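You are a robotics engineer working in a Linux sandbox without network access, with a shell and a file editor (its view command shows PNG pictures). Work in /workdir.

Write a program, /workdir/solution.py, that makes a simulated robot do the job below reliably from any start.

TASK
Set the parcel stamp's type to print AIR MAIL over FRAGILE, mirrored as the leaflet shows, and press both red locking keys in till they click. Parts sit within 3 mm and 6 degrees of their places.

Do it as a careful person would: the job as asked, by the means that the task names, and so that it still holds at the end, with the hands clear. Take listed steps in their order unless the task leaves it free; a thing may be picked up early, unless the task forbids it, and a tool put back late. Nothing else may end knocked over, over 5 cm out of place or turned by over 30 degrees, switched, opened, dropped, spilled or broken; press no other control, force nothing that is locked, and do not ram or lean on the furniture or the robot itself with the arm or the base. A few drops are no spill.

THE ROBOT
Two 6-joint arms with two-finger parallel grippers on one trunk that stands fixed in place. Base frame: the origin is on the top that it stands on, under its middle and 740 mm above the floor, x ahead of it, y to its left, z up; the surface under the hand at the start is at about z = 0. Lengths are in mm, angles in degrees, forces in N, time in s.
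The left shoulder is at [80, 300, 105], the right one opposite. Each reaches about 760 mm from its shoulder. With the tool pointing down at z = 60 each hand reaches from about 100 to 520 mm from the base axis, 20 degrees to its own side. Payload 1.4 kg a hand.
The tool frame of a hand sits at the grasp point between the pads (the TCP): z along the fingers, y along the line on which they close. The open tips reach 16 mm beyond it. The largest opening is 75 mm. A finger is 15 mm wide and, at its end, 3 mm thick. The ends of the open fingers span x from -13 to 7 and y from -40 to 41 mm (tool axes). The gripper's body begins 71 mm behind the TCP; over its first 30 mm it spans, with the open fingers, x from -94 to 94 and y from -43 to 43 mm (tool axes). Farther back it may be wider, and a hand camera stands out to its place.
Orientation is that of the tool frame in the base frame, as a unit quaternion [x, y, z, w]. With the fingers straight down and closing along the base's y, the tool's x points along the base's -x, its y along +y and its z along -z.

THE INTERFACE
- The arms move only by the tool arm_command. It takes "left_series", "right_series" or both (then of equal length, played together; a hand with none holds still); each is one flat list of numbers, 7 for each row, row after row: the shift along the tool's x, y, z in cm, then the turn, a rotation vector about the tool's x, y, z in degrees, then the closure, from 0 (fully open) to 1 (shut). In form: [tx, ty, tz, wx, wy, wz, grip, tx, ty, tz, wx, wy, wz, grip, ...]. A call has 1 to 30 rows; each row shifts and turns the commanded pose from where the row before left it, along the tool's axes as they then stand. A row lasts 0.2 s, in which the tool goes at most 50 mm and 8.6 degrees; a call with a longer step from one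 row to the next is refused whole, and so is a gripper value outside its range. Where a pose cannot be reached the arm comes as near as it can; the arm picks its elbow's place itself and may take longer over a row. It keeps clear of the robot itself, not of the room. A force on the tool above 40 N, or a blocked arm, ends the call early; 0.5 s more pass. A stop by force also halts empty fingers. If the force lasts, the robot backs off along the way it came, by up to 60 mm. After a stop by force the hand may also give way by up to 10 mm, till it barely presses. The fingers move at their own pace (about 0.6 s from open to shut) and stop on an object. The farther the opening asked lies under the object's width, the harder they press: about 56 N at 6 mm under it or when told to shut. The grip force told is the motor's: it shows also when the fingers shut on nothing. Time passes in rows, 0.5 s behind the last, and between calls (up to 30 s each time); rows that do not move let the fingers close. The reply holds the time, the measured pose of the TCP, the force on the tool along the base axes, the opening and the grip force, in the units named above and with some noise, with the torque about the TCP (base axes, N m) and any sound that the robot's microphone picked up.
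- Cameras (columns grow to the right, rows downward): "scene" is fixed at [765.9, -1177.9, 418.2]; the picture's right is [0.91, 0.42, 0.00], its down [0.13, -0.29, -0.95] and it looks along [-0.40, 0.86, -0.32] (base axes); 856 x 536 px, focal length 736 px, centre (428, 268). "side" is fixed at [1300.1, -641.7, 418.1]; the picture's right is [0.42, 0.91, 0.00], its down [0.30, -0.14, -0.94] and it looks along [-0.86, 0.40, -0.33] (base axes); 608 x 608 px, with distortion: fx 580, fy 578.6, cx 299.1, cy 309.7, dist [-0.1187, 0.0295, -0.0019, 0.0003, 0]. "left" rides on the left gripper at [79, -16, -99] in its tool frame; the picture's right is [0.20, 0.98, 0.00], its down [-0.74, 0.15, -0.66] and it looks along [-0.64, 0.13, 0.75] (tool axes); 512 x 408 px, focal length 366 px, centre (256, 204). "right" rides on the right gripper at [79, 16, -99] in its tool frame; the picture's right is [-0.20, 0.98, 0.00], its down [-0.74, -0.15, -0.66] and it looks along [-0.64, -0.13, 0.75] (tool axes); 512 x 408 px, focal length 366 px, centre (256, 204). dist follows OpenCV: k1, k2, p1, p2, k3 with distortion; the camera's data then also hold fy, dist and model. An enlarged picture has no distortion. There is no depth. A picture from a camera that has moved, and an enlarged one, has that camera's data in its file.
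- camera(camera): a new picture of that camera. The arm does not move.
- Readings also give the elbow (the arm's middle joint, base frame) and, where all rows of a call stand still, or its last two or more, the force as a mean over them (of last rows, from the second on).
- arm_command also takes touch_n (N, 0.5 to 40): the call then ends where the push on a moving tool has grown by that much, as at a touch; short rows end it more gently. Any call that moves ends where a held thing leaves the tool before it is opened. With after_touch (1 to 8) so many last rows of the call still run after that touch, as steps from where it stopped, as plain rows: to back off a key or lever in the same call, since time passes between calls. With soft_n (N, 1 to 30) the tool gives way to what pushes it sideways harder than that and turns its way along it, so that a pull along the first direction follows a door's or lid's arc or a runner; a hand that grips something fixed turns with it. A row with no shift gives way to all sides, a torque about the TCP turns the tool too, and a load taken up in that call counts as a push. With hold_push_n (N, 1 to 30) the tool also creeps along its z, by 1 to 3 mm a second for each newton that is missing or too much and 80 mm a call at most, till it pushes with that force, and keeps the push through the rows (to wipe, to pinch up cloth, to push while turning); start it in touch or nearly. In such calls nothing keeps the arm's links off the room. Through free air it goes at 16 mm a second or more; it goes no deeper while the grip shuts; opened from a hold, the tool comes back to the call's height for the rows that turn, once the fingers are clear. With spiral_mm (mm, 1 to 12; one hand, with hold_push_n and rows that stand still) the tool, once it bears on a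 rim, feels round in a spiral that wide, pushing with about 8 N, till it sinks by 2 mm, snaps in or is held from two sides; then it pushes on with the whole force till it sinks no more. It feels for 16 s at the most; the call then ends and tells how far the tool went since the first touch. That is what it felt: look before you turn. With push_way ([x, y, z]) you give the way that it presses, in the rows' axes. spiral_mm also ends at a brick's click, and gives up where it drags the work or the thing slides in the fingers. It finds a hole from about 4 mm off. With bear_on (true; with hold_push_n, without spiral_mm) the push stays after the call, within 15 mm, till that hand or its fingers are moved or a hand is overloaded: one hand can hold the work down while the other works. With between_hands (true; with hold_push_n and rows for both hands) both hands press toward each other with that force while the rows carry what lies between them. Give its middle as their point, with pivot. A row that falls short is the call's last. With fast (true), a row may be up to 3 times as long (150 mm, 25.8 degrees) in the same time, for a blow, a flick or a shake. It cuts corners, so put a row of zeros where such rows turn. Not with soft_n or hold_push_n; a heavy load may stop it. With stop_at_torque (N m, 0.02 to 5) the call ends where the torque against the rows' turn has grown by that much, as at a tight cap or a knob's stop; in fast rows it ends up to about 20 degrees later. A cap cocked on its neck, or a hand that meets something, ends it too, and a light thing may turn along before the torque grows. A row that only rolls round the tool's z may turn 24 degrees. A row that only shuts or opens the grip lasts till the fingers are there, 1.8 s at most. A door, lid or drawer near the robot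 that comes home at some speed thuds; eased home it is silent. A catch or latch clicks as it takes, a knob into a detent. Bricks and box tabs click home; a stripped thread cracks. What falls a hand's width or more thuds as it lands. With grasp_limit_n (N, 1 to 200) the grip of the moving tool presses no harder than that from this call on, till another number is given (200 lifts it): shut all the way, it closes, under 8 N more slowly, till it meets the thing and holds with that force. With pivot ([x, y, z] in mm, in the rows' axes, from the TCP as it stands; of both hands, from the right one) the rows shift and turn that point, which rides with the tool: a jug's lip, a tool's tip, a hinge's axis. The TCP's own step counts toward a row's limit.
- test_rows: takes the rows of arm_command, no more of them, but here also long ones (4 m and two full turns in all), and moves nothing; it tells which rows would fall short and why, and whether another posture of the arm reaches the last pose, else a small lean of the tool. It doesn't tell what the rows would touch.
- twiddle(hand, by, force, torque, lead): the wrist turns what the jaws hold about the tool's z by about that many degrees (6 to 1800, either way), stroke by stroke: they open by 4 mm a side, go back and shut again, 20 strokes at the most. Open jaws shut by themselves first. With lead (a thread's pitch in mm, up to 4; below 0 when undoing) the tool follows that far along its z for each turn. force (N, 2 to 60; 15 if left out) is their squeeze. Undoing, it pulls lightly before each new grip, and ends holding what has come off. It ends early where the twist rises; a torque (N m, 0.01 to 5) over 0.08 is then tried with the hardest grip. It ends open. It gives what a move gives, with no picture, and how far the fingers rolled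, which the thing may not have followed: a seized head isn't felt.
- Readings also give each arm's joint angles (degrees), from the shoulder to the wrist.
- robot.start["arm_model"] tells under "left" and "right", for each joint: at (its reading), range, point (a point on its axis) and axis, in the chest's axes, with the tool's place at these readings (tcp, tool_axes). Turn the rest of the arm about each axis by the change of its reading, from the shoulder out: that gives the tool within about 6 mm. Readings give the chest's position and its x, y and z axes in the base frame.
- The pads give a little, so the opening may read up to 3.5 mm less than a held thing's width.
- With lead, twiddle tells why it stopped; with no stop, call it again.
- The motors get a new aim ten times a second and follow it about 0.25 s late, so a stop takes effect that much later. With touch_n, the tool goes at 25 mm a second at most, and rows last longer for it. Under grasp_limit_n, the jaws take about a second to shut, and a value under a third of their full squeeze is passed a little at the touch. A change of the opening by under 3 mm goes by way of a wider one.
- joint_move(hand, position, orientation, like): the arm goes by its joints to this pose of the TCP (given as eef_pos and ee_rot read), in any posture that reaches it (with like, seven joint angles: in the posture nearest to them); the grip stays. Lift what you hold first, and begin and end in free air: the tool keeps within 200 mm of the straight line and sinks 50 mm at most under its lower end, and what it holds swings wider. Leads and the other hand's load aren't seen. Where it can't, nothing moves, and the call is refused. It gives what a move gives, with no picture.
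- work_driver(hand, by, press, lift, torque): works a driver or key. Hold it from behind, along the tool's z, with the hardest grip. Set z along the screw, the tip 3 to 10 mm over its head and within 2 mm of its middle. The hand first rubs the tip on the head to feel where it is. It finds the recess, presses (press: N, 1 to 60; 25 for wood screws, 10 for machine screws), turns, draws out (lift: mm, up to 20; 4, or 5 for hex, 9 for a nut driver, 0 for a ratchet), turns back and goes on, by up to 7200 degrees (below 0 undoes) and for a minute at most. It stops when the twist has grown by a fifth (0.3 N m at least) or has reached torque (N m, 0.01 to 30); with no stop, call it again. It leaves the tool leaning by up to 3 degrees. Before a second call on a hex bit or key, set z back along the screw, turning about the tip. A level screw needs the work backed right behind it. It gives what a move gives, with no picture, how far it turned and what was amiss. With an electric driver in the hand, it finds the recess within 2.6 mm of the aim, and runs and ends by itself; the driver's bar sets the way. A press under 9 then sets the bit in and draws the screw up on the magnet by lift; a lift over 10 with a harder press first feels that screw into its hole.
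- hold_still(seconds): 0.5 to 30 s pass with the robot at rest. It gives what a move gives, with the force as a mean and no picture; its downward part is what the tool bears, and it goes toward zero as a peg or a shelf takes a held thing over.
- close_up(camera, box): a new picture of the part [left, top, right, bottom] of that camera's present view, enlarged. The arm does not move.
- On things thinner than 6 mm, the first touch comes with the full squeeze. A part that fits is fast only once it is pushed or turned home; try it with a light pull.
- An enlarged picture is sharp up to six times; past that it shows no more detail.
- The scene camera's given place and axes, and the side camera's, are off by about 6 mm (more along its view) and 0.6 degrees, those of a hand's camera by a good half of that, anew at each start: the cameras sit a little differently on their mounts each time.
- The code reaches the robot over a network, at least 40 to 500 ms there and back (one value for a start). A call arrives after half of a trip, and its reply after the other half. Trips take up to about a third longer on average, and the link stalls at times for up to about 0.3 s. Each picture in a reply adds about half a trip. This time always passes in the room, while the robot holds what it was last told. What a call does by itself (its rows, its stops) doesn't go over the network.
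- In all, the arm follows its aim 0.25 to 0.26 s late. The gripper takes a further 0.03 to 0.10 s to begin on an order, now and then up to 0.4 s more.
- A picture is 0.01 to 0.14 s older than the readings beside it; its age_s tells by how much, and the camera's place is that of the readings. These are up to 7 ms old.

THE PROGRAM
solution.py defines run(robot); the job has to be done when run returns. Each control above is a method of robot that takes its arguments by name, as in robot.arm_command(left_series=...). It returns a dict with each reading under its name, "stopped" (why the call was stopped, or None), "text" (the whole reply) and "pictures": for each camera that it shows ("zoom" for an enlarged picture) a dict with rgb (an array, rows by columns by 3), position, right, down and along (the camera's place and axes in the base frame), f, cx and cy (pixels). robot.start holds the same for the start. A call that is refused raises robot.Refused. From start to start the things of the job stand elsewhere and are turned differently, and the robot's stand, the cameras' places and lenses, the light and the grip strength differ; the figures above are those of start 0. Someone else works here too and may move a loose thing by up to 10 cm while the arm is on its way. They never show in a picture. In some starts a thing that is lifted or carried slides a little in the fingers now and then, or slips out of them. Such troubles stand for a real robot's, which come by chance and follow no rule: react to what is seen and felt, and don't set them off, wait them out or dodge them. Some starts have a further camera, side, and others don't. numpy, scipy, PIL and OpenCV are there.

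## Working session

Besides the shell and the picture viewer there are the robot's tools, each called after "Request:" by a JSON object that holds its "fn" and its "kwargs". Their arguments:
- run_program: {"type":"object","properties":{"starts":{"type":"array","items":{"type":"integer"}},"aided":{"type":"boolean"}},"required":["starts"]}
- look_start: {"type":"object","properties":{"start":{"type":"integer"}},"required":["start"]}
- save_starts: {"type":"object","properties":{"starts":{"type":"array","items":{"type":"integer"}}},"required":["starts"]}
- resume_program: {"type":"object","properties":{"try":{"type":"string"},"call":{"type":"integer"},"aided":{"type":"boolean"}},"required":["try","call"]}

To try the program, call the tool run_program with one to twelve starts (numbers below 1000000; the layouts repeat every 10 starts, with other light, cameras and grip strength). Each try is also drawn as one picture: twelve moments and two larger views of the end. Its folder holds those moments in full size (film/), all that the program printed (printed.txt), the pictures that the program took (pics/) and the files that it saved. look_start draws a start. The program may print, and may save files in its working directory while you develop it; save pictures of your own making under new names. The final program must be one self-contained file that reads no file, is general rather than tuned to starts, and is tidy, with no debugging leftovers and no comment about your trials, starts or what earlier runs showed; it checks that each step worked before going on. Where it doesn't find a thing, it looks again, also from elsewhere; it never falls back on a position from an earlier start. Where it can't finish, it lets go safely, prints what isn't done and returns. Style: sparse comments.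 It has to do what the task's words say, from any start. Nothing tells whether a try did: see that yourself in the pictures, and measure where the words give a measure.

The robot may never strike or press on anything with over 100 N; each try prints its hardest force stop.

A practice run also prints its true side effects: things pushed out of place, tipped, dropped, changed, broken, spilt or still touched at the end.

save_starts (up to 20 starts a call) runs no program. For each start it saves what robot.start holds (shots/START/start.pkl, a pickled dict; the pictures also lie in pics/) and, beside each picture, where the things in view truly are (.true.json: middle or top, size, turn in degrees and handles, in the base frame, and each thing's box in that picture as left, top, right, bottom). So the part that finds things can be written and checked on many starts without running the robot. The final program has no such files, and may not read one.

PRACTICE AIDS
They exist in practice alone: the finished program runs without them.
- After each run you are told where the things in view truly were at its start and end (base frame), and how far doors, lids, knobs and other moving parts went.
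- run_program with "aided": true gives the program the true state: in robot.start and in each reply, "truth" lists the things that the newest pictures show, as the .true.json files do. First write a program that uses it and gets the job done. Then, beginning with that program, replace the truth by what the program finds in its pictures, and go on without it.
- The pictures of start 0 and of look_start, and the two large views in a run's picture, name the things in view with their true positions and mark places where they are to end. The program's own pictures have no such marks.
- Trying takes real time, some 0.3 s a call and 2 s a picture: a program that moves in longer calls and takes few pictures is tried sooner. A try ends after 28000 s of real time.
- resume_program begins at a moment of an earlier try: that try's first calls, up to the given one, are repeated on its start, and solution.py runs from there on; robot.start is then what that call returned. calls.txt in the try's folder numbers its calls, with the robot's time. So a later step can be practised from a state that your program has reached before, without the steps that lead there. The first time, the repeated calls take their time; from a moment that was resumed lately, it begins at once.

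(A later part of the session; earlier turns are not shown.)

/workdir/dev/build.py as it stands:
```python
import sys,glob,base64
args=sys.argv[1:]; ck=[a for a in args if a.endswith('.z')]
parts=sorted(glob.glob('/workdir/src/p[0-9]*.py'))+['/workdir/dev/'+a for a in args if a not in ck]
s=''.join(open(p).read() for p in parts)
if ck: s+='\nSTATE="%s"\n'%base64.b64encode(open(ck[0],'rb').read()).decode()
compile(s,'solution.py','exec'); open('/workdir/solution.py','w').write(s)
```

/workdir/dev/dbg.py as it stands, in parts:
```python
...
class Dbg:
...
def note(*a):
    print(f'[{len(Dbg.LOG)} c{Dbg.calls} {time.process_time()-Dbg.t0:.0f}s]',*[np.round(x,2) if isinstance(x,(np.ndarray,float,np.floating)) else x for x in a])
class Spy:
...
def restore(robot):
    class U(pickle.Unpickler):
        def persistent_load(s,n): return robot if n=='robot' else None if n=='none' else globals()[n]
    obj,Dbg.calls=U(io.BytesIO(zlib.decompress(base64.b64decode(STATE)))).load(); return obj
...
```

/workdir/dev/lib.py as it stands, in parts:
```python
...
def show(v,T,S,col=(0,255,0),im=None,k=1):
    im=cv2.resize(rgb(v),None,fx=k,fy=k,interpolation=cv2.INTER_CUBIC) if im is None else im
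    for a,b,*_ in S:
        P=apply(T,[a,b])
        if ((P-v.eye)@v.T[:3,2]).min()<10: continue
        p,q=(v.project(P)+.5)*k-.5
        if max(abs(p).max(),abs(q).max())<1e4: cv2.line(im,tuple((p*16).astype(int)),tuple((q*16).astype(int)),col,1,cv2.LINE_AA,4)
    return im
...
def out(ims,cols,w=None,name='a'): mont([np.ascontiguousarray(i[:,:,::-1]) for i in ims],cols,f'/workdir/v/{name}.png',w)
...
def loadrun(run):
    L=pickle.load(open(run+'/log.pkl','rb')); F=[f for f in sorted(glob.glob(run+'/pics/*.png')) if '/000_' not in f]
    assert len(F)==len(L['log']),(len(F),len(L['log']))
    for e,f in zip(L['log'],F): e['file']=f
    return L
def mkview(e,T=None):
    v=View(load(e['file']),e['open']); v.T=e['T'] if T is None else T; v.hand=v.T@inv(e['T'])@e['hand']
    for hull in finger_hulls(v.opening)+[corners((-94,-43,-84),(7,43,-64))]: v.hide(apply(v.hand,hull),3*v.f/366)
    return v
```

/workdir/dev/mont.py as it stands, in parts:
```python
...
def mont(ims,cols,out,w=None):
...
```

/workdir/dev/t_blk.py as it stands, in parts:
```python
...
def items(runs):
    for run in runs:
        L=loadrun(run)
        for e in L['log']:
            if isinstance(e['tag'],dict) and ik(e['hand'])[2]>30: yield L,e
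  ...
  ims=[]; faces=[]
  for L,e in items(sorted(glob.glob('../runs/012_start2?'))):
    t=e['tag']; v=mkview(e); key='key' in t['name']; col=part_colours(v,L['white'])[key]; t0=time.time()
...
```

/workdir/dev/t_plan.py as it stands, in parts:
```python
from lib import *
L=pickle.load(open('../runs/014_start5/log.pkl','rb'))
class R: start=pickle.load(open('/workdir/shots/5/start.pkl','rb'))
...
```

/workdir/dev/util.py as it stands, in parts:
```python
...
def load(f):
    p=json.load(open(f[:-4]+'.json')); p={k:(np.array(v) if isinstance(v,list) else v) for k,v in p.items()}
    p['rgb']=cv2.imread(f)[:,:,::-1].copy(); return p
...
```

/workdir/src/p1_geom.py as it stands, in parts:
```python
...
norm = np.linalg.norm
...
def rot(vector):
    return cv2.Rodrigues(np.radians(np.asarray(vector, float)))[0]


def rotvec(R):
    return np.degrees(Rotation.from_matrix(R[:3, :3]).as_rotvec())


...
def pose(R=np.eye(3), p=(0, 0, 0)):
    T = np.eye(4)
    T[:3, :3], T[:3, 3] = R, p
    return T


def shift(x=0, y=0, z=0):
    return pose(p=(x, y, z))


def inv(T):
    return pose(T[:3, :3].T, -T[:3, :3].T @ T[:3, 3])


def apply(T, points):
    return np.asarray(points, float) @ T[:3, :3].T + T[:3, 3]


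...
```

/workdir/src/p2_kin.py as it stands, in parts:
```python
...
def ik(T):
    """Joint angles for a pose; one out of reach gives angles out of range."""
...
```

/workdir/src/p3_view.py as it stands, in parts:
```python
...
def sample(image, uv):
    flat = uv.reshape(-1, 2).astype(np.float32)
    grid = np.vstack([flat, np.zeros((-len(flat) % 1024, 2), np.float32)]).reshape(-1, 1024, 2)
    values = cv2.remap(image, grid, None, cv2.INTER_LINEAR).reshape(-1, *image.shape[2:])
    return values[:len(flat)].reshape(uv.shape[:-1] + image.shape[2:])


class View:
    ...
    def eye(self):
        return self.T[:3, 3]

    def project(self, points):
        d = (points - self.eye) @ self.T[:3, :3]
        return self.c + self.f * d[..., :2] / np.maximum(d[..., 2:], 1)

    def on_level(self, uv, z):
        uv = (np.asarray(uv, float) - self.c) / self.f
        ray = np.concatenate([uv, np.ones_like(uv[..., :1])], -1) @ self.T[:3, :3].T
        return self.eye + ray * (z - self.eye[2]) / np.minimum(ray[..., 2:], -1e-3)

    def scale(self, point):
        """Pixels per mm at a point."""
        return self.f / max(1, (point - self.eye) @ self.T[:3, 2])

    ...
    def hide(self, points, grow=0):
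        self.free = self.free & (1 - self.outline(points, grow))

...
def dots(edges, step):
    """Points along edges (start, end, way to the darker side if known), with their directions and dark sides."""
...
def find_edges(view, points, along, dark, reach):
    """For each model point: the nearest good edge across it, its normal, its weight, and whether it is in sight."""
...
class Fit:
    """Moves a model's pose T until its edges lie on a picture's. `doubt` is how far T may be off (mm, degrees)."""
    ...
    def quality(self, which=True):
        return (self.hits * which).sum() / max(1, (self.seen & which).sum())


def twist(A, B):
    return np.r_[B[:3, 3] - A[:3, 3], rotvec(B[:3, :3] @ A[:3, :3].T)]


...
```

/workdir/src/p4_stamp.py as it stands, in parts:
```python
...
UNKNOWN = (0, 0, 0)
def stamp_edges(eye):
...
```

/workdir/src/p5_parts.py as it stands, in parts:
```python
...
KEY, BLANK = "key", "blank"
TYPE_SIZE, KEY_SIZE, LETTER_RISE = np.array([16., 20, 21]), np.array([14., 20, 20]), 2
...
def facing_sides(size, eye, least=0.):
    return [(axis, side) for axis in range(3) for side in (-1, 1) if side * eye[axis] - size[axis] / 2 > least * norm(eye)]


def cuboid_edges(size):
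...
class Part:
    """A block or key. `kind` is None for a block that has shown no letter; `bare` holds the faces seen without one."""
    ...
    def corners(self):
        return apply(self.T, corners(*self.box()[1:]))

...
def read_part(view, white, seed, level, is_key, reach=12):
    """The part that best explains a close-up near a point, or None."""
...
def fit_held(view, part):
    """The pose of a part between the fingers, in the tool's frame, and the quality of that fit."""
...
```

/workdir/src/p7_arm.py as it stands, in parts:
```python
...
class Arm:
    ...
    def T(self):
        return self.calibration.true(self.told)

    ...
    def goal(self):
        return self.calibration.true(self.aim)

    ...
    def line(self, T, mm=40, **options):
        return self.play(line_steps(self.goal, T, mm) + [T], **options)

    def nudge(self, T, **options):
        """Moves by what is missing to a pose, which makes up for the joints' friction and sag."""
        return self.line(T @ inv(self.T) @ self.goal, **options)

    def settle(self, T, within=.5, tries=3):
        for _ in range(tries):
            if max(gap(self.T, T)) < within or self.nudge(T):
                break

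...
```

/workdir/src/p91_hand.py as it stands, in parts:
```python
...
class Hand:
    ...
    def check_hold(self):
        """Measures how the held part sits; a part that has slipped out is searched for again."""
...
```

Request:
{"fn": "run_program", "kwargs": {"starts": [0]}}

```text
start 0: the program ran to its end; ended at 368 s after 158 calls; force stops 0; side effects: ts a0 is still touched; picture: runs/015_start0/film.png
truly, at the start (base frame, mm): letter a type block middle [100.0, -38.0, 12.0], turned -82.0 degrees; letter a type block middle [325.0, 181.0, 12.0], turned 74.0 degrees; letter i type block middle [236.0, -297.0, 12.0], turned 5.0 degrees; letter i type block middle [384.0, -64.0, 12.0], turned 125.0 degrees; letter i type block middle [363.0, -385.0, 12.0], turned 8.0 degrees; letter r type block middle [736.0, -264.0, 12.0], turned -28.0 degrees; letter r type block middle [354.0, -463.0, 12.0], turned 149.0 degrees; blank type block middle [416.0, -588.0, 11.0], turned -126.0 degrees; letter m type block middle [330.0, -331.0, 12.0], turned 155.0 degrees; letter l type block middle [457.0, -196.0, 12.0], turned -30.0 degrees; letter l type block middle [612.0, -231.0, 12.0], turned -49.0 degrees; letter f type block middle [64.0, -161.0, 12.0], turned -7.0 degrees; letter g type block middle [65.0, -82.0, 12.0], turned -13.0 degrees; letter e type block middle [142.0, 84.0, 12.0], turned -81.0 degrees; locking key middle [508.0, -342.0, 10.0], turned -2.0 degrees; locking key middle [741.0, -504.0, 10.0], turned -115.0 degrees
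truly, at the end (base frame, mm): letter a type block middle [443.0, -279.0, 90.0], turned -45.0 degrees; letter i type block middle [236.0, -297.0, 12.0], turned 5.0 degrees; letter i type block middle [384.0, -64.0, 12.0], turned 125.0 degrees; letter i type block middle [363.0, -385.0, 12.0], turned 8.0 degrees; letter r type block middle [736.0, -264.0, 12.0], turned -28.0 degrees; letter r type block middle [354.0, -463.0, 12.0], turned 149.0 degrees; blank type block middle [416.0, -588.0, 11.0], turned -126.0 degrees; letter m type block middle [330.0, -331.0, 12.0], turned 155.0 degrees; letter l type block middle [457.0, -196.0, 12.0], turned -30.0 degrees; letter l type block middle [612.0, -231.0, 12.0], turned -49.0 degrees; letter f type block middle [64.0, -161.0, 12.0], turned -7.0 degrees; letter g type block middle [65.0, -82.0, 12.0], turned -13.0 degrees; letter e type block middle [142.0, 84.0, 12.0], turned -81.0 degrees; locking key middle [508.0, -342.0, 10.0], turned -2.0 degrees; locking key middle [741.0, -504.0, 10.0], turned -115.0 degrees; parcel stamp middle [385.0, -251.0, 42.0], turned -45.0 degrees
 search 580 21
[69 c111 103s] search 546 21
[71 c114 106s] search 524 21
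[73 c117 107s] search 500 22
[75 c120 109s] search 420 23
[76 c122 111s] search 384 23
[76 c122 111s] None@[230, -295, 11] z+ yaw3 {(1, 1), (0, -1)}
[76 c122 111s] I@[379, -62, 10] z+ yaw124 {(0, 1), (1, 1)}
[76 c122 111s] None@[323, -333, 9] z+ yaw154 {(0, 1), (1, -1)}
[76 c122 111s] I@[356, -389, 7] z+ yaw7 {(1, 1), (0, -1)}
[76 c122 111s] None@[412, -589, 12] z+ yaw53 {(0, 1), (1, 1), (2, 1)}
[76 c122 111s] P@[704, -464, 22] z+ yaw-47 {(0, -1)}
[76 c122 111s] key@[509, -345, 14] z+ yaw176 {(2, 1)}
[76 c122 111s] F@[59, -159, 9] z+ yaw-8 {(1, -1)}
[76 c122 111s] G@[62, -78, 8] z+ yaw-15 {(1, -1)}
[76 c122 111s] A@[98, -34, 9] z+ yaw-83 {(0, 1), (1, -1)}
[76 c122 111s] E@[140, 81, 13] z+ yaw-83 {(0, 1), (1, -1)}
[76 c122 111s] None@[322, 173, 10] z+ yaw72 {(1, 1), (0, -1)}
[76 c122 111s] L@[459, -199, 9] z+ yaw-31 {(0, -1)}
[76 c122 111s] L@[613, -236, 14] z+ yaw-51 {(0, -1)}
[76 c122 111s] R@[734, -272, 16] z+ yaw-30 {(0, -1)}
[76 c122 111s] T@[625, -466, 21] z+ yaw-45 {(0, -1)}
[76 c122 111s] Y@[667, -505, 26] z+ yaw-46 {(0, -1), (1, -1)}
[76 c122 111s] A@[255, -107, 19] z+ yaw-73 {(0, 1), (1, -1)}
[76 c122 111s] R@[350, -467, 13] z+ yaw149 {(0, 1), (1, -1)}
[76 c122 111s] None@[91, -675, 23] z+ yaw156 {(2, 1), (1, -1)}
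[76 c122 111s] None@[227, -123, 24] z+ yaw114 {(1, 1)}
[76 c122 111s] key@[740, -509, 19] z+ yaw64 {(1, 1), (2, 1)}
[76 c122 111s] None@[257, -704, 27] y+ yaw68 {(2, -1), (1, 1)}
[76 c122 112s] plan (False, 38, 25, np.float64(36.0), 2.0)
[77 c124 114s] reread True A@[97, -37, 15] z+ yaw-83 4.1
[78 c125 115s] plan (False, 38, 25, np.float64(36.0), 2.0)
[79 c128 116s] reread True A@[97, -36, 14] z+ yaw-84 3.0
[79 c130 116s] settle [ 0.14 -0.16  0.62 -0.05  0.15  0.16]
[80 c133 116s] check_hold 0.82 18.7 [-1.57 -0.84 25.38] [ 1.7061e+02 -1.0000e-01 -5.7130e+01]
[81 c135 116s] check_hold 0.91 18.7 [-1.66 -0.89 25.53] [170.77   0.23 -56.74]
[81 c138 117s] plan (True, 12, 12, np.float64(36.0), np.float64(1.99))
[82 c140 118s] reread True A@[123, 12, 12] z+ yaw-24 1.4
[83 c141 118s] plan (True, 12, 12, np.float64(36.0), np.float64(1.99))
[84 c144 119s] reread True A@[124, 12, 13] z+ yaw-25 2.3
[84 c147 119s] settle [-0.39 -0.28  0.64  0.08 -0.1   0.16]
[85 c150 119s] check_hold 0.93 19.0 [ 1.49 -0.37 13.17] [   0.45 -169.81    0.4 ]
[85 c155 120s] settle [ 0.01  0.17  0.65  0.2  -0.12 -0.24]
[88 c158 120s] check_hold 0.96 19.0 [ 1.53 -0.56 13.13] [   0.64 -169.83    0.43]
```

```bash
cd /workdir; ls runs/015_start0; ls runs/015_start0/pics | tail -14; tail -4 runs/015_start0/calls.txt | cut -c1-200
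```

```text
calls.txt
ck_0122.z
ck_0155.z
film
film.png
log.pkl
pics
printed.txt
solution.py
171_zoom.json
171_zoom.png
172_right.json
172_right.png
175_zoom.json
175_zoom.png
182_zoom.json
182_zoom.png
188_right.json
188_right.png
189_zoom.json
189_zoom.png
190_zoom.json
190_zoom.png
155 367.4 s arm_command
156 367.6 s camera
157 367.9 s close_up
158 368.1 s close_up
```

```bash
cd /workdir/dev; cat > pics.py <<'E'
import sys,glob,cv2
from mont import mont
run=sys.argv[1]; F=[f for f in sorted(glob.glob(f'/workdir/runs/{run}*/pics/*.png')) if '/000_' not in f]
idx=[]
for a in sys.argv[2].split(','):
    idx+=list(range(int(a.split(':')[0]),int(a.split(':')[1])+1)) if ':' in a else [int(a)]
ims=[]
for i in idx:
    im=cv2.imread(F[i-1 if i>0 else i]); cv2.putText(im,str(i),(4,22),0,.8,(0,0,255),2); ims.append(im)
cols=int(sys.argv[3]) if len(sys.argv)>3 else 3
mont(ims,cols,'/workdir/v/a.png',int(sys.argv[4]) if len(sys.argv)>4 else None)
E
cat mont.py; python3 pics.py 015 82,84,85,86,87,88 3
```

```text
import sys,cv2,numpy as np
def mont(ims,cols,out,w=None):
    ims=[cv2.imread(i) if isinstance(i,str) else i for i in ims]
    w=w or ims[0].shape[1]; h=int(ims[0].shape[0]*w/ims[0].shape[1])
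    def fit(i):
        k=min(w/i.shape[1],h/i.shape[0]); j=cv2.resize(i,(int(i.shape[1]*k),int(i.shape[0]*k)),interpolation=cv2.INTER_AREA if k<1 else cv2.INTER_LINEAR)
        o=np.zeros((h,w,3),np.uint8); o[:j.shape[0],:j.shape[1]]=j; return o
    ims=[fit(i) for i in ims]
    while len(ims)%cols: ims.append(np.zeros_like(ims[0]))
    cv2.imwrite(out,np.vstack([np.hstack(ims[i:i+cols]) for i in range(0,len(ims),cols)]))
if __name__=='__main__': mont(sys.argv[4:],int(sys.argv[2]),sys.argv[1],int(sys.argv[3]))
```

View /workdir/v/a.png

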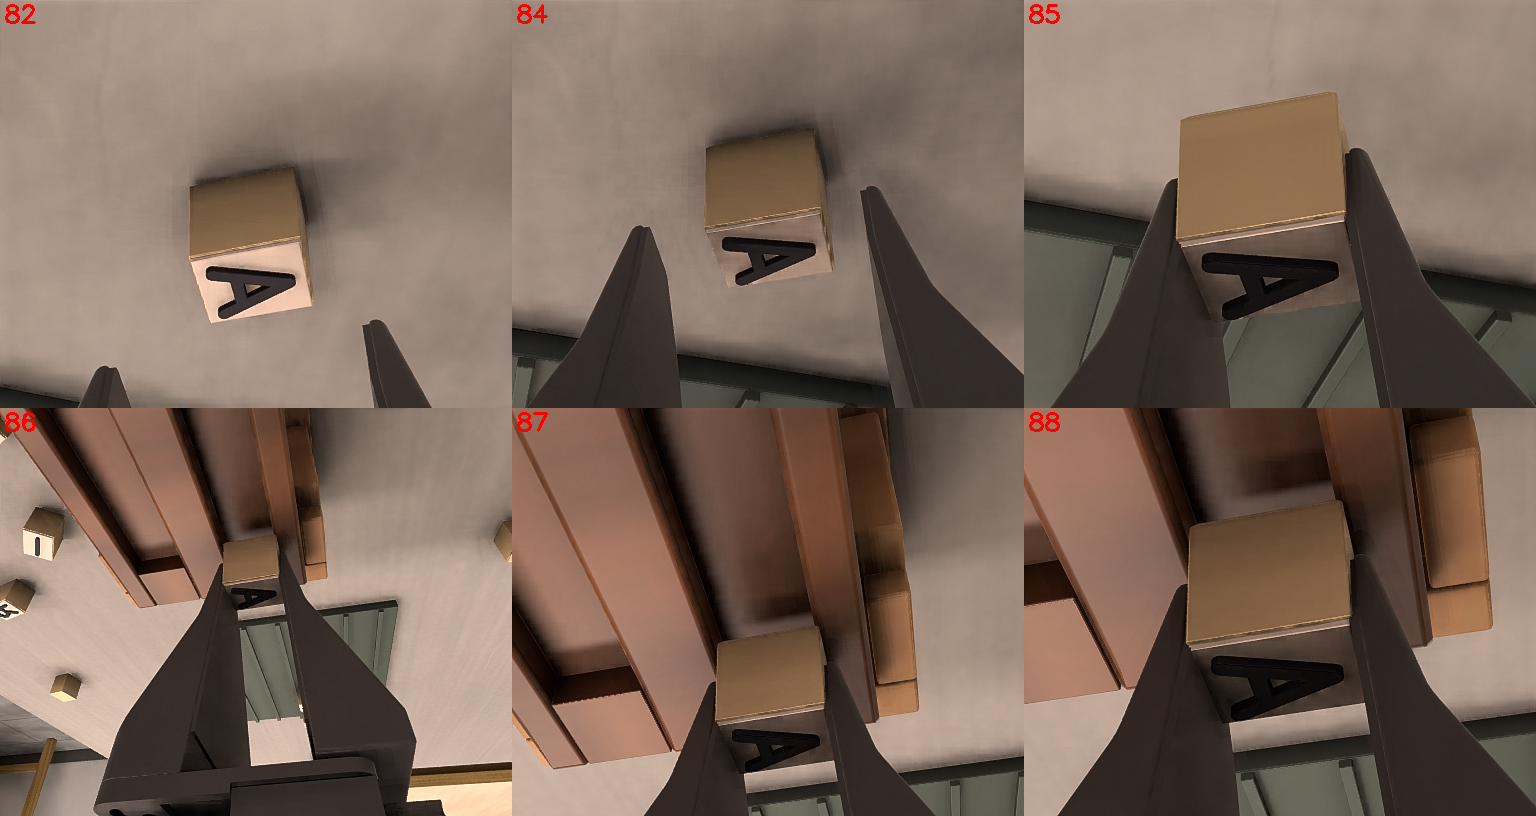

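```bash
cd /workdir/dev; cat > t_ins.py <<'E'
from lib import *
L=loadrun('../runs/015_start0'); ims=[]
hold=pose(rot([0.64,-169.83,0.43]),[1.53,-.56,13.13])
for e in L['log'][85:88]:
    v=mkview(e); p=Part('A',hold); T,q=fit_held(v,p); p.T=T
    im=show(v,v.hand@T,cuboid_edges(p.size)(apply(inv(v.hand@T),v.eye)))
    v.hide(apply(v.hand,p.corners()),v.f/366*2)
    px=v.scale(apply(v.hand,p.place))
    f=Fit(v,L['stamp'],stamp_edges,[max(2,px*m) for m in (3,2,1.2,.8,.6,.5)],2,(3,3,3,1,1,1.5),near=max(1,.25*px))
    rel=inv(f.T)@v.hand@T
    print(T[:3,3],q,'stamp',twist(L['stamp'],f.T),f.quality(),f.seen.sum(),'rel',rel[:3,3],rotvec(rel),np.sqrt(np.diag(np.linalg.inv(f.information+np.eye(6)*.01))))
    ims.append(show(v,f.T,stamp_edges(apply(inv(f.T),v.eye)),(255,255,0),im=im))
for i,e in enumerate(L['log'][:76]):
    pass
out(ims,3)
E
OMP_NUM_THREADS=1 python3 t_ins.py
```

```text
[ 1.03 -0.74 13.83] 0.8695621490478516 stamp [-0.3   0.51  0.4  -0.79  0.57 -0.21] 0.8349646620863066 254 rel [59.66 20.41 15.16] [0.9  2.17 0.36] [0.23 0.19 0.36 0.35 0.31 0.15]
[ 1.11 -0.73 13.67] 0.9126620973859515 stamp [ 0.08 -0.   -2.59 -3.23  1.67 -0.12] 0.7231724901897151 164 rel [59.28 19.56 18.12] [3.49 2.95 0.26] [0.19 0.15 0.3  0.29 0.55 0.12]
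[ 1.49 -0.59 13.18] 0.9627240937331627 stamp [ 1.61 -1.64 -2.36 -0.64 -0.26 -0.13] 0.8919171651204427 60 rel [56.4  20.72 17.8 ] [0.25 0.59 0.24] [0.48 0.44 1.   0.92 1.41 0.24]
```

View /workdir/v/a.png

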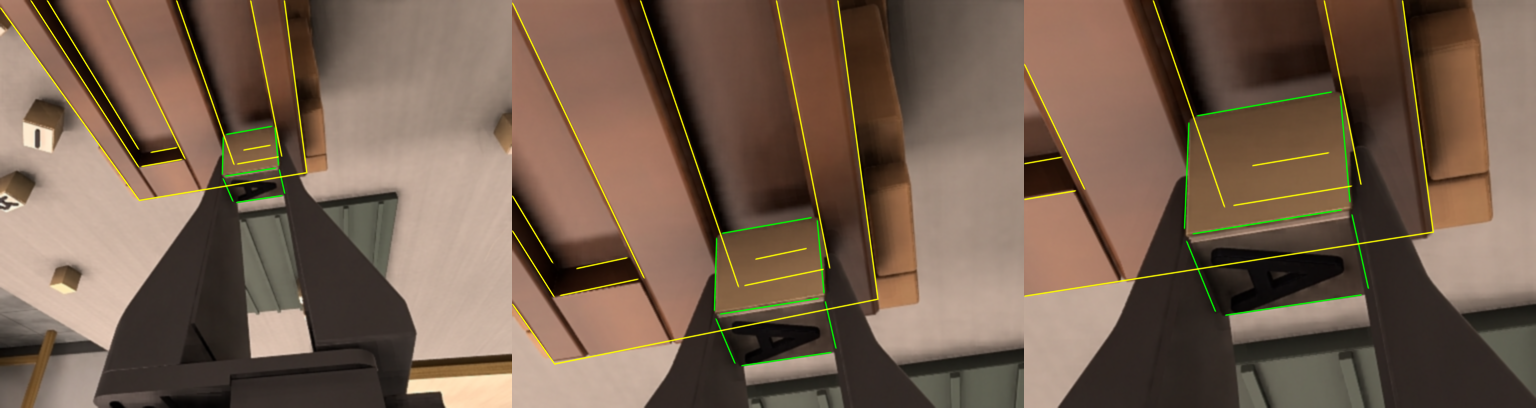

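```bash
cd /workdir/dev; cat > t_ins2.py <<'E'
from lib import *
L=loadrun('../runs/015_start0'); ims=[]
e=L['log'][85]; v=mkview(e); S=Fit(v,L['stamp'],stamp_edges,(6,4,3,2,2),2,(3,3,3,1,1,1.5)).T
for i in (85,86):
    v=mkview(L['log'][i]); raw=load(L['log'][i]['file'])['rgb'].astype(np.float32)
    print(apply(inv(S),v.eye))
    x,y=np.mgrid[20:92:.125,-46:50:.125]
    im=np.clip((sample(raw,v.project(apply(S,np.dstack([x,y,0*x]))))/170)**.7*255,0,255).astype(np.uint8)
    for yy in range(-45,50,5): cv2.line(im,(int((yy+46)*8),0),(int((yy+46)*8),14 if yy%10==0 else 7),(0,255,0))
    for xx in range(20,92,5): cv2.line(im,(0,int((xx-20)*8)),(14 if xx%10==0 else 7,int((xx-20)*8)),(0,255,0))
    ims.append(im)
out(ims,2)
E
OMP_NUM_THREADS=1 python3 t_ins2.py
```

```text
[-36.77  36.27 112.39]
[-36.77  36.26 112.38]
```

View /workdir/v/a.png

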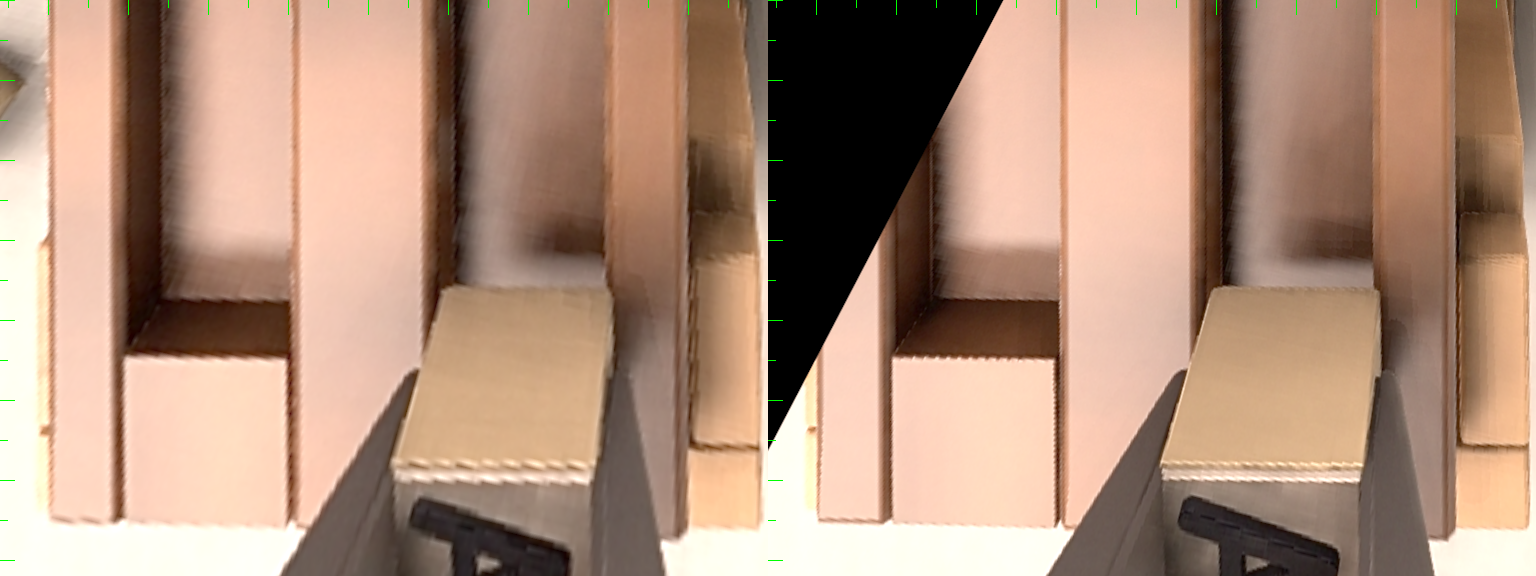

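```bash
cd /workdir/dev; cat > e11.py <<'E'
def run(robot):
    robot=Spy(robot); h=restore(robot); sc=h.scene; arm=h.arm; Dbg.LOG=[]
    S=sc.stamp
    def st(tag):
        P=inv(S)@arm.T@sc.held.T; G=inv(S)@arm.goal@sc.held.T
        note(tag,'at',P[:3,3],rotvec(P),'aim',G[:3,3],'F',arm.force@S[:3,:3],'op',arm.opening)
    st('start'); print({k:v for k,v in arm.reply.items() if k in('text',)})
    for dy in (0,1.2,-1.2,2.2,-2.2,3.2,-3.2):
        T=S@shift(50,20+dy,2.5)@inv(sc.held.T)
        arm.line(shift(z=13)@T,10); arm.settle(shift(z=12)@T,.4); st(f'dy {dy} hover')
        r=arm.nudge(shift(z=-2)@T,mm=3); st(f'  down {r}')
        if dy==0:
            r=arm.line(shift(z=-3)@arm.goal,mm=3); st(f'  more {r}')
            r=arm.line(shift(z=3)@arm.goal,mm=3); st(f'  back {r}')
            h.check_hold(); note(sc.held.place)
        arm.line(shift(z=15)@arm.goal,5)
    h.check_hold(); note(sc.held.place,rotvec(sc.held.T))
E
python3 build.py dbg.py e11.py ../runs/015_start0/ck_0155.z
```

```text
(no output)
```

Request:
{"fn": "resume_program", "kwargs": {"try": "runs/015_start0", "call": 155}}

```text
start 0: the program ran to its end; ended at 418 s after 44 calls; force stops 0; side effects: ts a0 is still touched; picture: runs/016_start0/film.png
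truly, at the start (base frame, mm): letter a type block middle [100.0, -38.0, 12.0], turned -82.0 degrees; letter a type block middle [325.0, 181.0, 12.0], turned 74.0 degrees; letter i type block middle [236.0, -297.0, 12.0], turned 5.0 degrees; letter i type block middle [384.0, -64.0, 12.0], turned 125.0 degrees; letter i type block middle [363.0, -385.0, 12.0], turned 8.0 degrees; letter r type block middle [736.0, -264.0, 12.0], turned -28.0 degrees; letter r type block middle [354.0, -463.0, 12.0], turned 149.0 degrees; blank type block middle [416.0, -588.0, 11.0], turned -126.0 degrees; letter m type block middle [330.0, -331.0, 12.0], turned 155.0 degrees; letter l type block middle [457.0, -196.0, 12.0], turned -30.0 degrees; letter l type block middle [612.0, -231.0, 12.0], turned -49.0 degrees; letter f type block middle [64.0, -161.0, 12.0], turned -7.0 degrees; letter g type block middle [65.0, -82.0, 12.0], turned -13.0 degrees; letter e type block middle [142.0, 84.0, 12.0], turned -81.0 degrees; locking key middle [508.0, -342.0, 10.0], turned -2.0 degrees; locking key middle [741.0, -504.0, 10.0], turned -115.0 degrees
truly, at the end (base frame, mm): letter a type block middle [434.0, -275.0, 91.0], turned -45.0 degrees; letter a type block middle [325.0, 181.0, 12.0], turned 74.0 degrees; letter i type block middle [236.0, -297.0, 12.0], turned 5.0 degrees; letter i type block middle [384.0, -64.0, 12.0], turned 125.0 degrees; letter i type block middle [363.0, -385.0, 12.0], turned 8.0 degrees; letter r type block middle [736.0, -264.0, 12.0], turned -28.0 degrees; letter r type block middle [354.0, -463.0, 12.0], turned 149.0 degrees; blank type block middle [416.0, -588.0, 11.0], turned -126.0 degrees; letter m type block middle [330.0, -331.0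, 12.0], turned 155.0 degrees; letter l type block middle [457.0, -196.0, 12.0], turned -30.0 degrees; letter l type block middle [612.0, -231.0, 12.0], turned -49.0 degrees; letter f type block middle [64.0, -161.0, 12.0], turned -7.0 degrees; letter g type block middle [65.0, -82.0, 12.0], turned -13.0 degrees; letter e type block middle [142.0, 84.0, 12.0], turned -81.0 degrees; locking key middle [508.0, -342.0, 10.0], turned -2.0 degrees; locking key middle [741.0, -504.0, 10.0], turned -115.0 degrees
7, 366.5]\nright_eef_pos: [443.2, -278.2, 102.8]\nright_ee_rot: [0.384, 0.92, -0.029, 0.076]\nright_wrist_force: [-0.7, 0.5, -1.3]\nright_wrist_torque: [0.01, -0.05, 0.0]\nright_opening: 19.0\nright_grasp_force: 55.8\nright_joint angles: [1.4, 25.6, 0.0, 77.2, 70.6, 96.5, 46.2]\nright_elbow: [193.7, -295.4, 341.5]\nright joints allow a turn about the tool's z of: [70.0, -170.0]\nchest position: [0.0, -0.0, 104.9]\nchest axes: [[1.0, 0.0, 0.0], [0.0, 1.0, 0.0], [0.0, 0.0, 1.0]]"}
[0 c158 0s] dy 0 hover at [50.19 20.06 14.66] [ 0.22 -0.15  0.02] aim [52.17 22.14 13.96] F [1.24 1.17 1.5 ] op 18.9
[0 c159 0s]   down None at [49.01 19.33  5.97] [-0.21  0.03 -0.12] aim [51.98 22.07 -0.22] F [-0.45 -1.5   9.6 ] op 18.9
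[0 c160 0s]   more None at [49.14 19.07  5.26] [-0.11  0.07 -0.11] aim [51.98 22.07 -3.22] F [ 0.84  0.31 17.6 ] op 18.9
[0 c161 0s]   back None at [48.78 19.56  5.56] [-0.11  0.07 -0.11] aim [51.98 22.07 -0.22] F [-0.58 -2.07 13.  ] op 18.9
[1 c162 0s] [ 1.93 -0.56 13.92]
[1 c167 0s] dy 1.2 hover at [50.03 21.45 14.69] [-0.06 -0.11 -0.1 ] aim [52.55 22.18 15.17] F [-1.38 -1.17 -1.5 ] op 18.9
[1 c168 0s]   down None at [50.64 20.84 11.84] [ 0.89 -0.82 -0.14] aim [52.52 21.93  0.94] F [-0.41 -0.44 22.4 ] op 18.9
[1 c173 0s] dy -1.2 hover at [49.48 18.61 14.25] [-0.03  0.05  0.06] aim [51.17 19.11 14.61] F [3.16 3.62 1.5 ] op 18.9
[1 c174 0s]   down None at [48.78 19.21  5.73] [ 0.3  -0.17  0.2 ] aim [51.69 19.29  0.83] F [ 0.94 -0.89 10.9 ] op 18.9
[1 c179 0s] dy 2.2 hover at [50.08 21.91 14.27] [0.03 0.2  0.06] aim [52.74 21.97 13.73] F [1.69 3.09 2.4 ] op 18.9
[1 c180 0s]   down None at [50.16 21.52 11.11] [ 1.01 -0.36  0.29] aim [52.66 22.26 -0.07] F [-1.31 -1.24 24.4 ] op 18.9
[1 c184 0s] dy -2.2 hover at [49.76 17.58 14.64] [ 0.08 -0.16 -0.08] aim [51.96 17.15 15.01] F [ 0.1   1.56 -0.9 ] op 18.9
[1 c185 0s]   down None at [50.22 17.27  5.73] [0.06 0.1  0.17] aim [52.2  17.37  0.83] F [ 1.2   2.58 10.4 ] op 18.9
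[1 c190 0s] dy 3.2 hover at [50.69 22.73 14.36] [ 0.17  0.24 -0.18] aim [51.75 23.41 13.08] F [-3.73 -3.5  -1.7 ] op 18.9
[1 c191 0s]   down None at [48.8  23.62 11.04] [ 0.74 -0.36  0.36] aim [51.07 23.87 -0.82] F [-0.1 -1.7 24.1] op 18.9
[1 c196 0s] dy -3.2 hover at [51.44 18.13 13.98] [-0.19 -0.14  0.03] aim [52.85 17.38 13.32] F [-3.37 -3.7  -1.2 ] op 18.9
[1 c197 0s]   down None at [50.5  17.73  5.76] [ 0.19 -0.48  0.14] aim [51.41 16.05 -0.2 ] F [ 2.47  3.04 11.2 ] op 18.9
[2 c199 0s] [ 2.85 -0.29 12.3 ] [   0.87 -166.09    1.16]
```

```bash
cd /workdir; head -c 1500 runs/016_start0/printed.txt
```

```text
[0 c155 0s] start at [58.53 19.83 15.85] [-0.22 -0.06  0.24] aim [59.97 19.83 15.67] F [-0.84 -0.16 -1.3 ] op 19.0
{'text': "clock: 367.4\nleft_eef_pos: [64.9, 470.1, 149.4]\nleft_ee_rot: [-0.694, 0.719, -0.03, -0.033]\nleft_wrist_force: [0.1, -0.1, 0.3]\nleft_wrist_torque: [0.05, 0.02, 0.02]\nleft_opening: 75.1\nleft_grasp_force: 0.1\nleft_joint angles: [-88.2, -7.9, 0.0, 107.4, 85.6, 90.1, -0.2]\nleft_elbow: [58.9, 285.7, 366.5]\nright_eef_pos: [443.2, -278.2, 102.8]\nright_ee_rot: [0.384, 0.92, -0.029, 0.076]\nright_wrist_force: [-0.7, 0.5, -1.3]\nright_wrist_torque: [0.01, -0.05, 0.0]\nright_opening: 19.0\nright_grasp_force: 55.8\nright_joint angles: [1.4, 25.6, 0.0, 77.2, 70.6, 96.5, 46.2]\nright_elbow: [193.7, -295.4, 341.5]\nright joints allow a turn about the tool's z of: [70.0, -170.0]\nchest position: [0.0, -0.0, 104.9]\nchest axes: [[1.0, 0.0, 0.0], [0.0, 1.0, 0.0], [0.0, 0.0, 1.0]]"}
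[0 c158 0s] dy 0 hover at [50.19 20.06 14.66] [ 0.22 -0.15  0.02] aim [52.17 22.14 13.96] F [1.24 1.17 1.5 ] op 18.9
[0 c159 0s]   down None at [49.01 19.33  5.97] [-0.21  0.03 -0.12] aim [51.98 22.07 -0.22] F [-0.45 -1.5   9.6 ] op 18.9
[0 c160 0s]   more None at [49.14 19.07  5.26] [-0.11  0.07 -0.11] aim [51.98 22.07 -3.22] F [ 0.84  0.31 17.6 ] op 18.9
[0 c161 0s]   back None at [48.78 19.56  5.56] [-0.11  0.07 -0.11] aim [51.98 22.07 -0.22] F [-0.58 -2.07 13.  ] op 18.9
[1 c162 0s] [ 1.93 -0.56 13.92]
[1 c167 0s] dy 1.2 hover at [50.03 21.45 14.69] [-0.06 -0.11 -0.1 ] aim [52.55 
```

```bash
cd /workdir/dev; cat > t_hold.py <<'E'
from lib import *
L=loadrun('../runs/015_start0'); ims=[]
for i,g in ((77,[97,-37,15]),(79,[97,-36,14]),(80,None),(82,[123,12,12]),(84,[124,12,13]),(85,None)):
    e=L['log'][i-1]; v=mkview(e)
    if g: p=read_part(v,L['white'],np.array(g,float),3,0); T=p.T
    else:
        hold=pose(rot([170.6,-.1,-57.1]),[-1.57,-.84,25.38]) if i==80 else pose(rot([0.64,-169.83,0.43]),[1.53,-.56,13.13])
        T=v.hand@fit_held(v,Part('A',hold))[0]
    print(i,T[:3,3],(inv(v.hand)@T)[:3,3],rotvec(T),v.hand[:3,3],ik(v.hand))
    k=52*v.scale(T[:3,3]); k=900/k
    raw=load(e['file'])['rgb']; im=cv2.resize(np.clip((raw/170.)**.7*255,0,255).astype(np.uint8),None,fx=k,fy=k,interpolation=cv2.INTER_CUBIC)
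    P=apply(T,dots(cuboid_edges(TYPE_SIZE)(apply(inv(T),v.eye)),2)[0])
    for u in (v.project(P)+.5)*k-.5: cv2.circle(im,tuple(u.round().astype(int)),1,(0,255,0),-1)
    c=((v.project(T[:3,3])+.5)*k).astype(int); ims.append(im[max(0,c[1]-260):c[1]+260,c[0]-260:c[0]+260])
out(ims,3,520)
E
OMP_NUM_THREADS=1 python3 t_hold.py
```

```text
77 [ 96.61 -36.85  14.9 ] [12.53  0.48 62.09] [ -0.28   1.22 -82.9 ] [100.89 -64.34  71.81] [ 73.63 -30.47 143.65  31.88  75.61 -19.35]
79 [ 97.11 -34.26  13.07] [ 2.96 -2.61 37.45] [ 1.51 -0.13 96.95] [ 97.39 -55.07  44.46] [ 75.2  -26.7  148.47  22.57  76.3  -17.65]
80 [ 98.38 -49.62  55.81] [-1.78 -1.01 25.75] [  0.07   0.83 -84.71] [ 99.04 -66.82  75.08] [ 74.58 -32.17 143.92  32.35  77.32 -16.4 ]
82 [122.86  11.55  12.09] [-5.57 -1.05 66.7 ] [  0.55   0.6  -23.82] [105.58  19.83  76.25] [ 80.36  11.96 101.23  69.41 101.53 103.87]
84 [123.63  11.66  13.  ] [-2.78  0.43 27.81] [ -0.33  -0.64 -25.08] [115.75  14.61  39.65] [ 78.36  13.08 108.4   60.89 101.52 102.55]
85 [115.76  15.28  60.99] [ 1.44 -0.42 13.25] [ -0.04  -2.03 -25.39] [114.68  16.24  74.25] [ 78.8   11.84 101.83  69.24 101.79 104.05]
```

View /workdir/v/a.png

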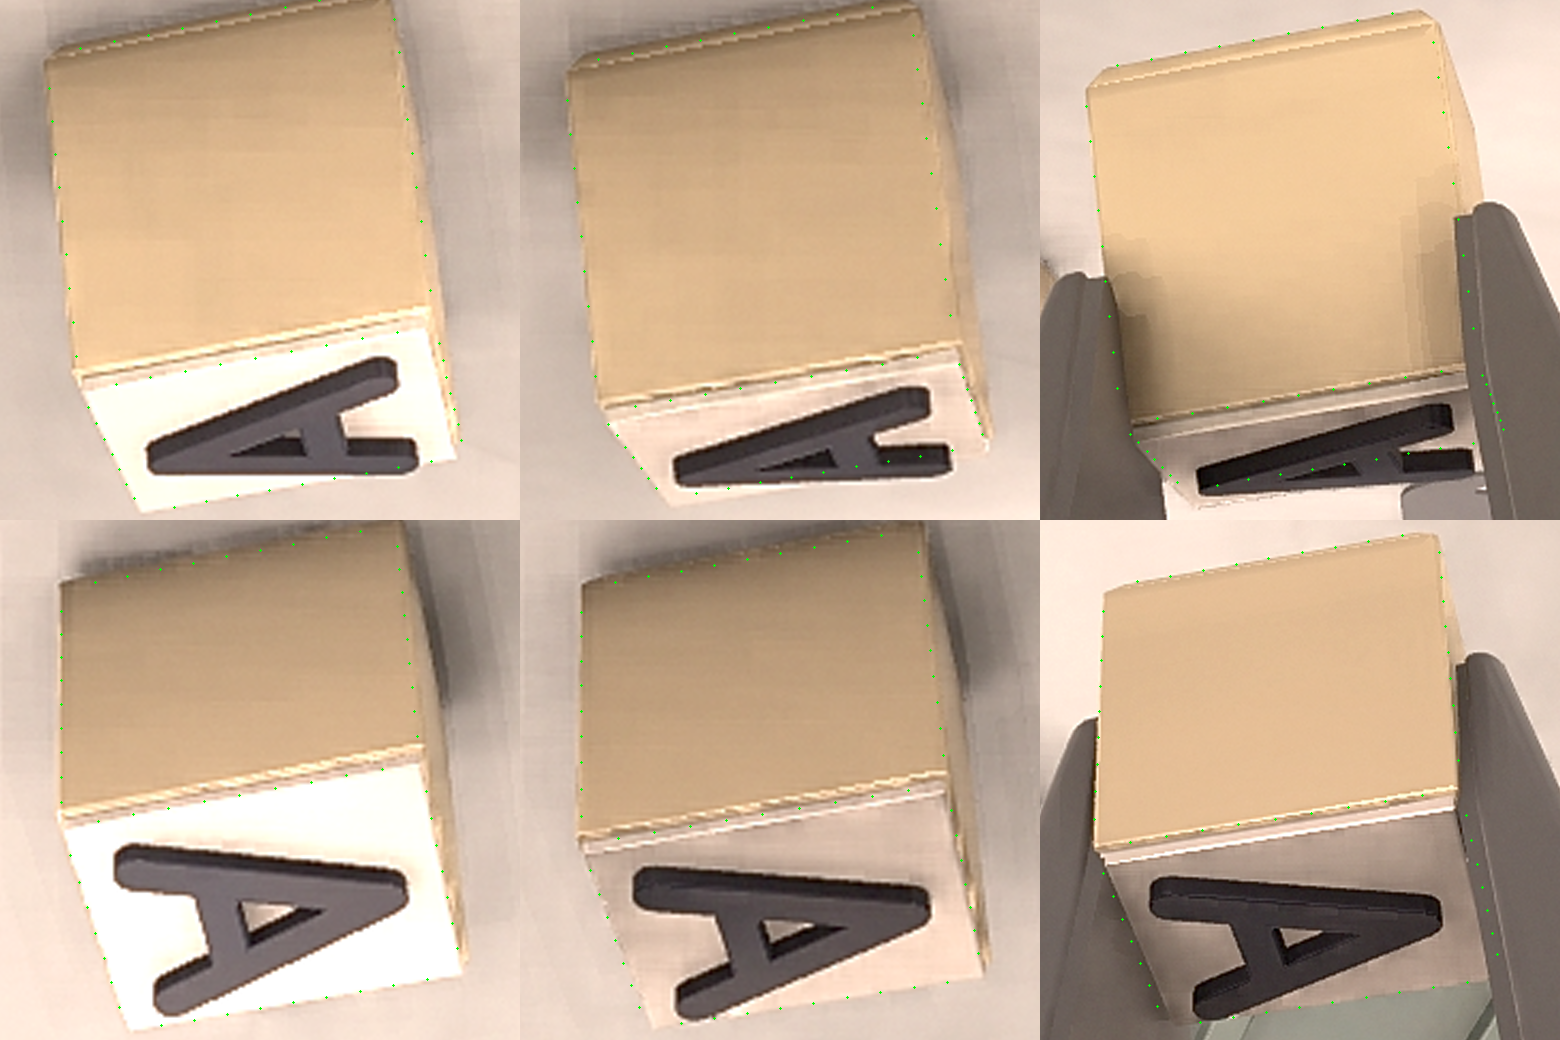

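```bash
cd /workdir/dev; cat > t_shape.py <<'E'
from lib import *
from t_blk import items
def edges_of(size,P,only_sil=True):
    b,c,i,t,h=P
    size=size+(0,0,h)
    def edges(eye):
        wide, found = facing_sides(size, eye), []
        for (a, s), (bb, tt) in itertools.combinations(itertools.product(range(3), (-1, 1)), 2):
            n=((a,s) in wide)+((bb,tt) in wide)
            if a==bb or n==0 or (n==2 and only_sil): continue
            u,w=np.eye(3)[a]*s,np.eye(3)[bb]*tt; corner=(u+w)*size/2
            prof=[(-c,0),(0,-c)] if (bb,tt)==(2,-1) else [(-b,0),(0,-b),(-i,t)] if (bb,tt)==(2,1) else [(-b,0),(0,-b)]
            sight=np.array([(eye-corner)@u,(eye-corner)@w]); outw=abs(sight[::-1])
            du,dw=max(prof,key=lambda p:outw@p)
            m=corner+du*u+dw*w; al=np.eye(3)[3-a-bb]*(size/2-2); found.append((m-al,m+al,UNKNOWN))
        return np.array(found,float)
    return edges
if __name__=='__main__':
  D=[]
  for run in ('../runs/014_start5','../runs/015_start0'):
    L=loadrun(run)
    for k,e in enumerate(L['log']):
        v=mkview(e)
        if v.f<600 or k<20: continue
        if isinstance(e['tag'],dict):
            if not e['tag']['got'] or e['tag']['got'][0] in (None,KEY): continue
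            T=e['tag']['got'][1]
        else:
            seed=v.on_level([256,204],12); 
            if e['open']<30: continue
            p=read_part(v,L['white'],seed,0,0,16)
            if p is None or p.kind is None: continue
            T=p.T
        if v.scale(T[:3,3])>3.5: D.append((v,T))
  for L,e in items(sorted(glob.glob('../runs/012_start2?'))):
    if 'letter' not in e['tag']['name']: continue
    v=mkview(e); p=read_part(v,L['white'],np.array(e['tag']['centre'],float),0,0,24)
    if p and p.kind and v.scale(p.place)>3.5: D.append((v,p.T))
  print(len(D))
  def cost(P,show=False):
    tot=0; Z=[]
    for v,T in D:
        px=v.scale(T[:3,3]); m=edges_of(TYPE_SIZE,P)
        f=Fit(v,T,m,[max(2,px*mm) for mm in (1,.6,.5)],1,(8,8,8,.5,.5,8),near=1)
        lo,al,dk=dots(m(apply(inv(f.T),v.eye)),1); fo,n,w,seen=find_edges(v,apply(f.T,lo),al@f.T[:3,:3].T,dk,max(2,.5*px))
        miss=((fo-v.project(apply(f.T,lo)))*n).sum(1)/px
        tot+=(w*np.exp(-(miss/.12)**2)).sum()/seen.sum(); Z.append((f.T[2,3]-P[4]/2,T[2,3],norm(T[:3,3]-v.eye)))
    if show: Z=np.array(Z); Z=Z[(Z[:,1]<17)]; print(Z[:,:2].mean(0),Z[:,:2].std(0))
    return tot/len(D)
  P=np.array([.5,1.1,.6,.5,0]); best=cost(P,True); print(best)
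  for it in range(3):
    for j in range(5):
        for d in (.2,-.2):
            while True:
                Q=P.copy(); Q[j]+=d/(1+it//2); c=cost(Q)
                if c>best: P,best=Q,c
                else: break
    print(P,cost(P,True))
E
time OMP_NUM_THREADS=1 python3 t_shape.py
```

```text
54
[13.16 11.97] [2.45 2.45]
0.632414324647804
[12.27 11.97] [2.48 2.45]
[ 0.1  1.3  0.4  0.5 -0.2] 0.6882555969440577
[12.27 11.97] [2.48 2.45]
[ 0.1  1.3  0.4  0.5 -0.2] 0.6882555969440577
[12.36 11.97] [2.51 2.45]
[ 0.2  1.4  0.3  0.5 -0.2] 0.6933706980708044
real	1m33.420s
user	1m32.270s
sys	0m1.007s
```

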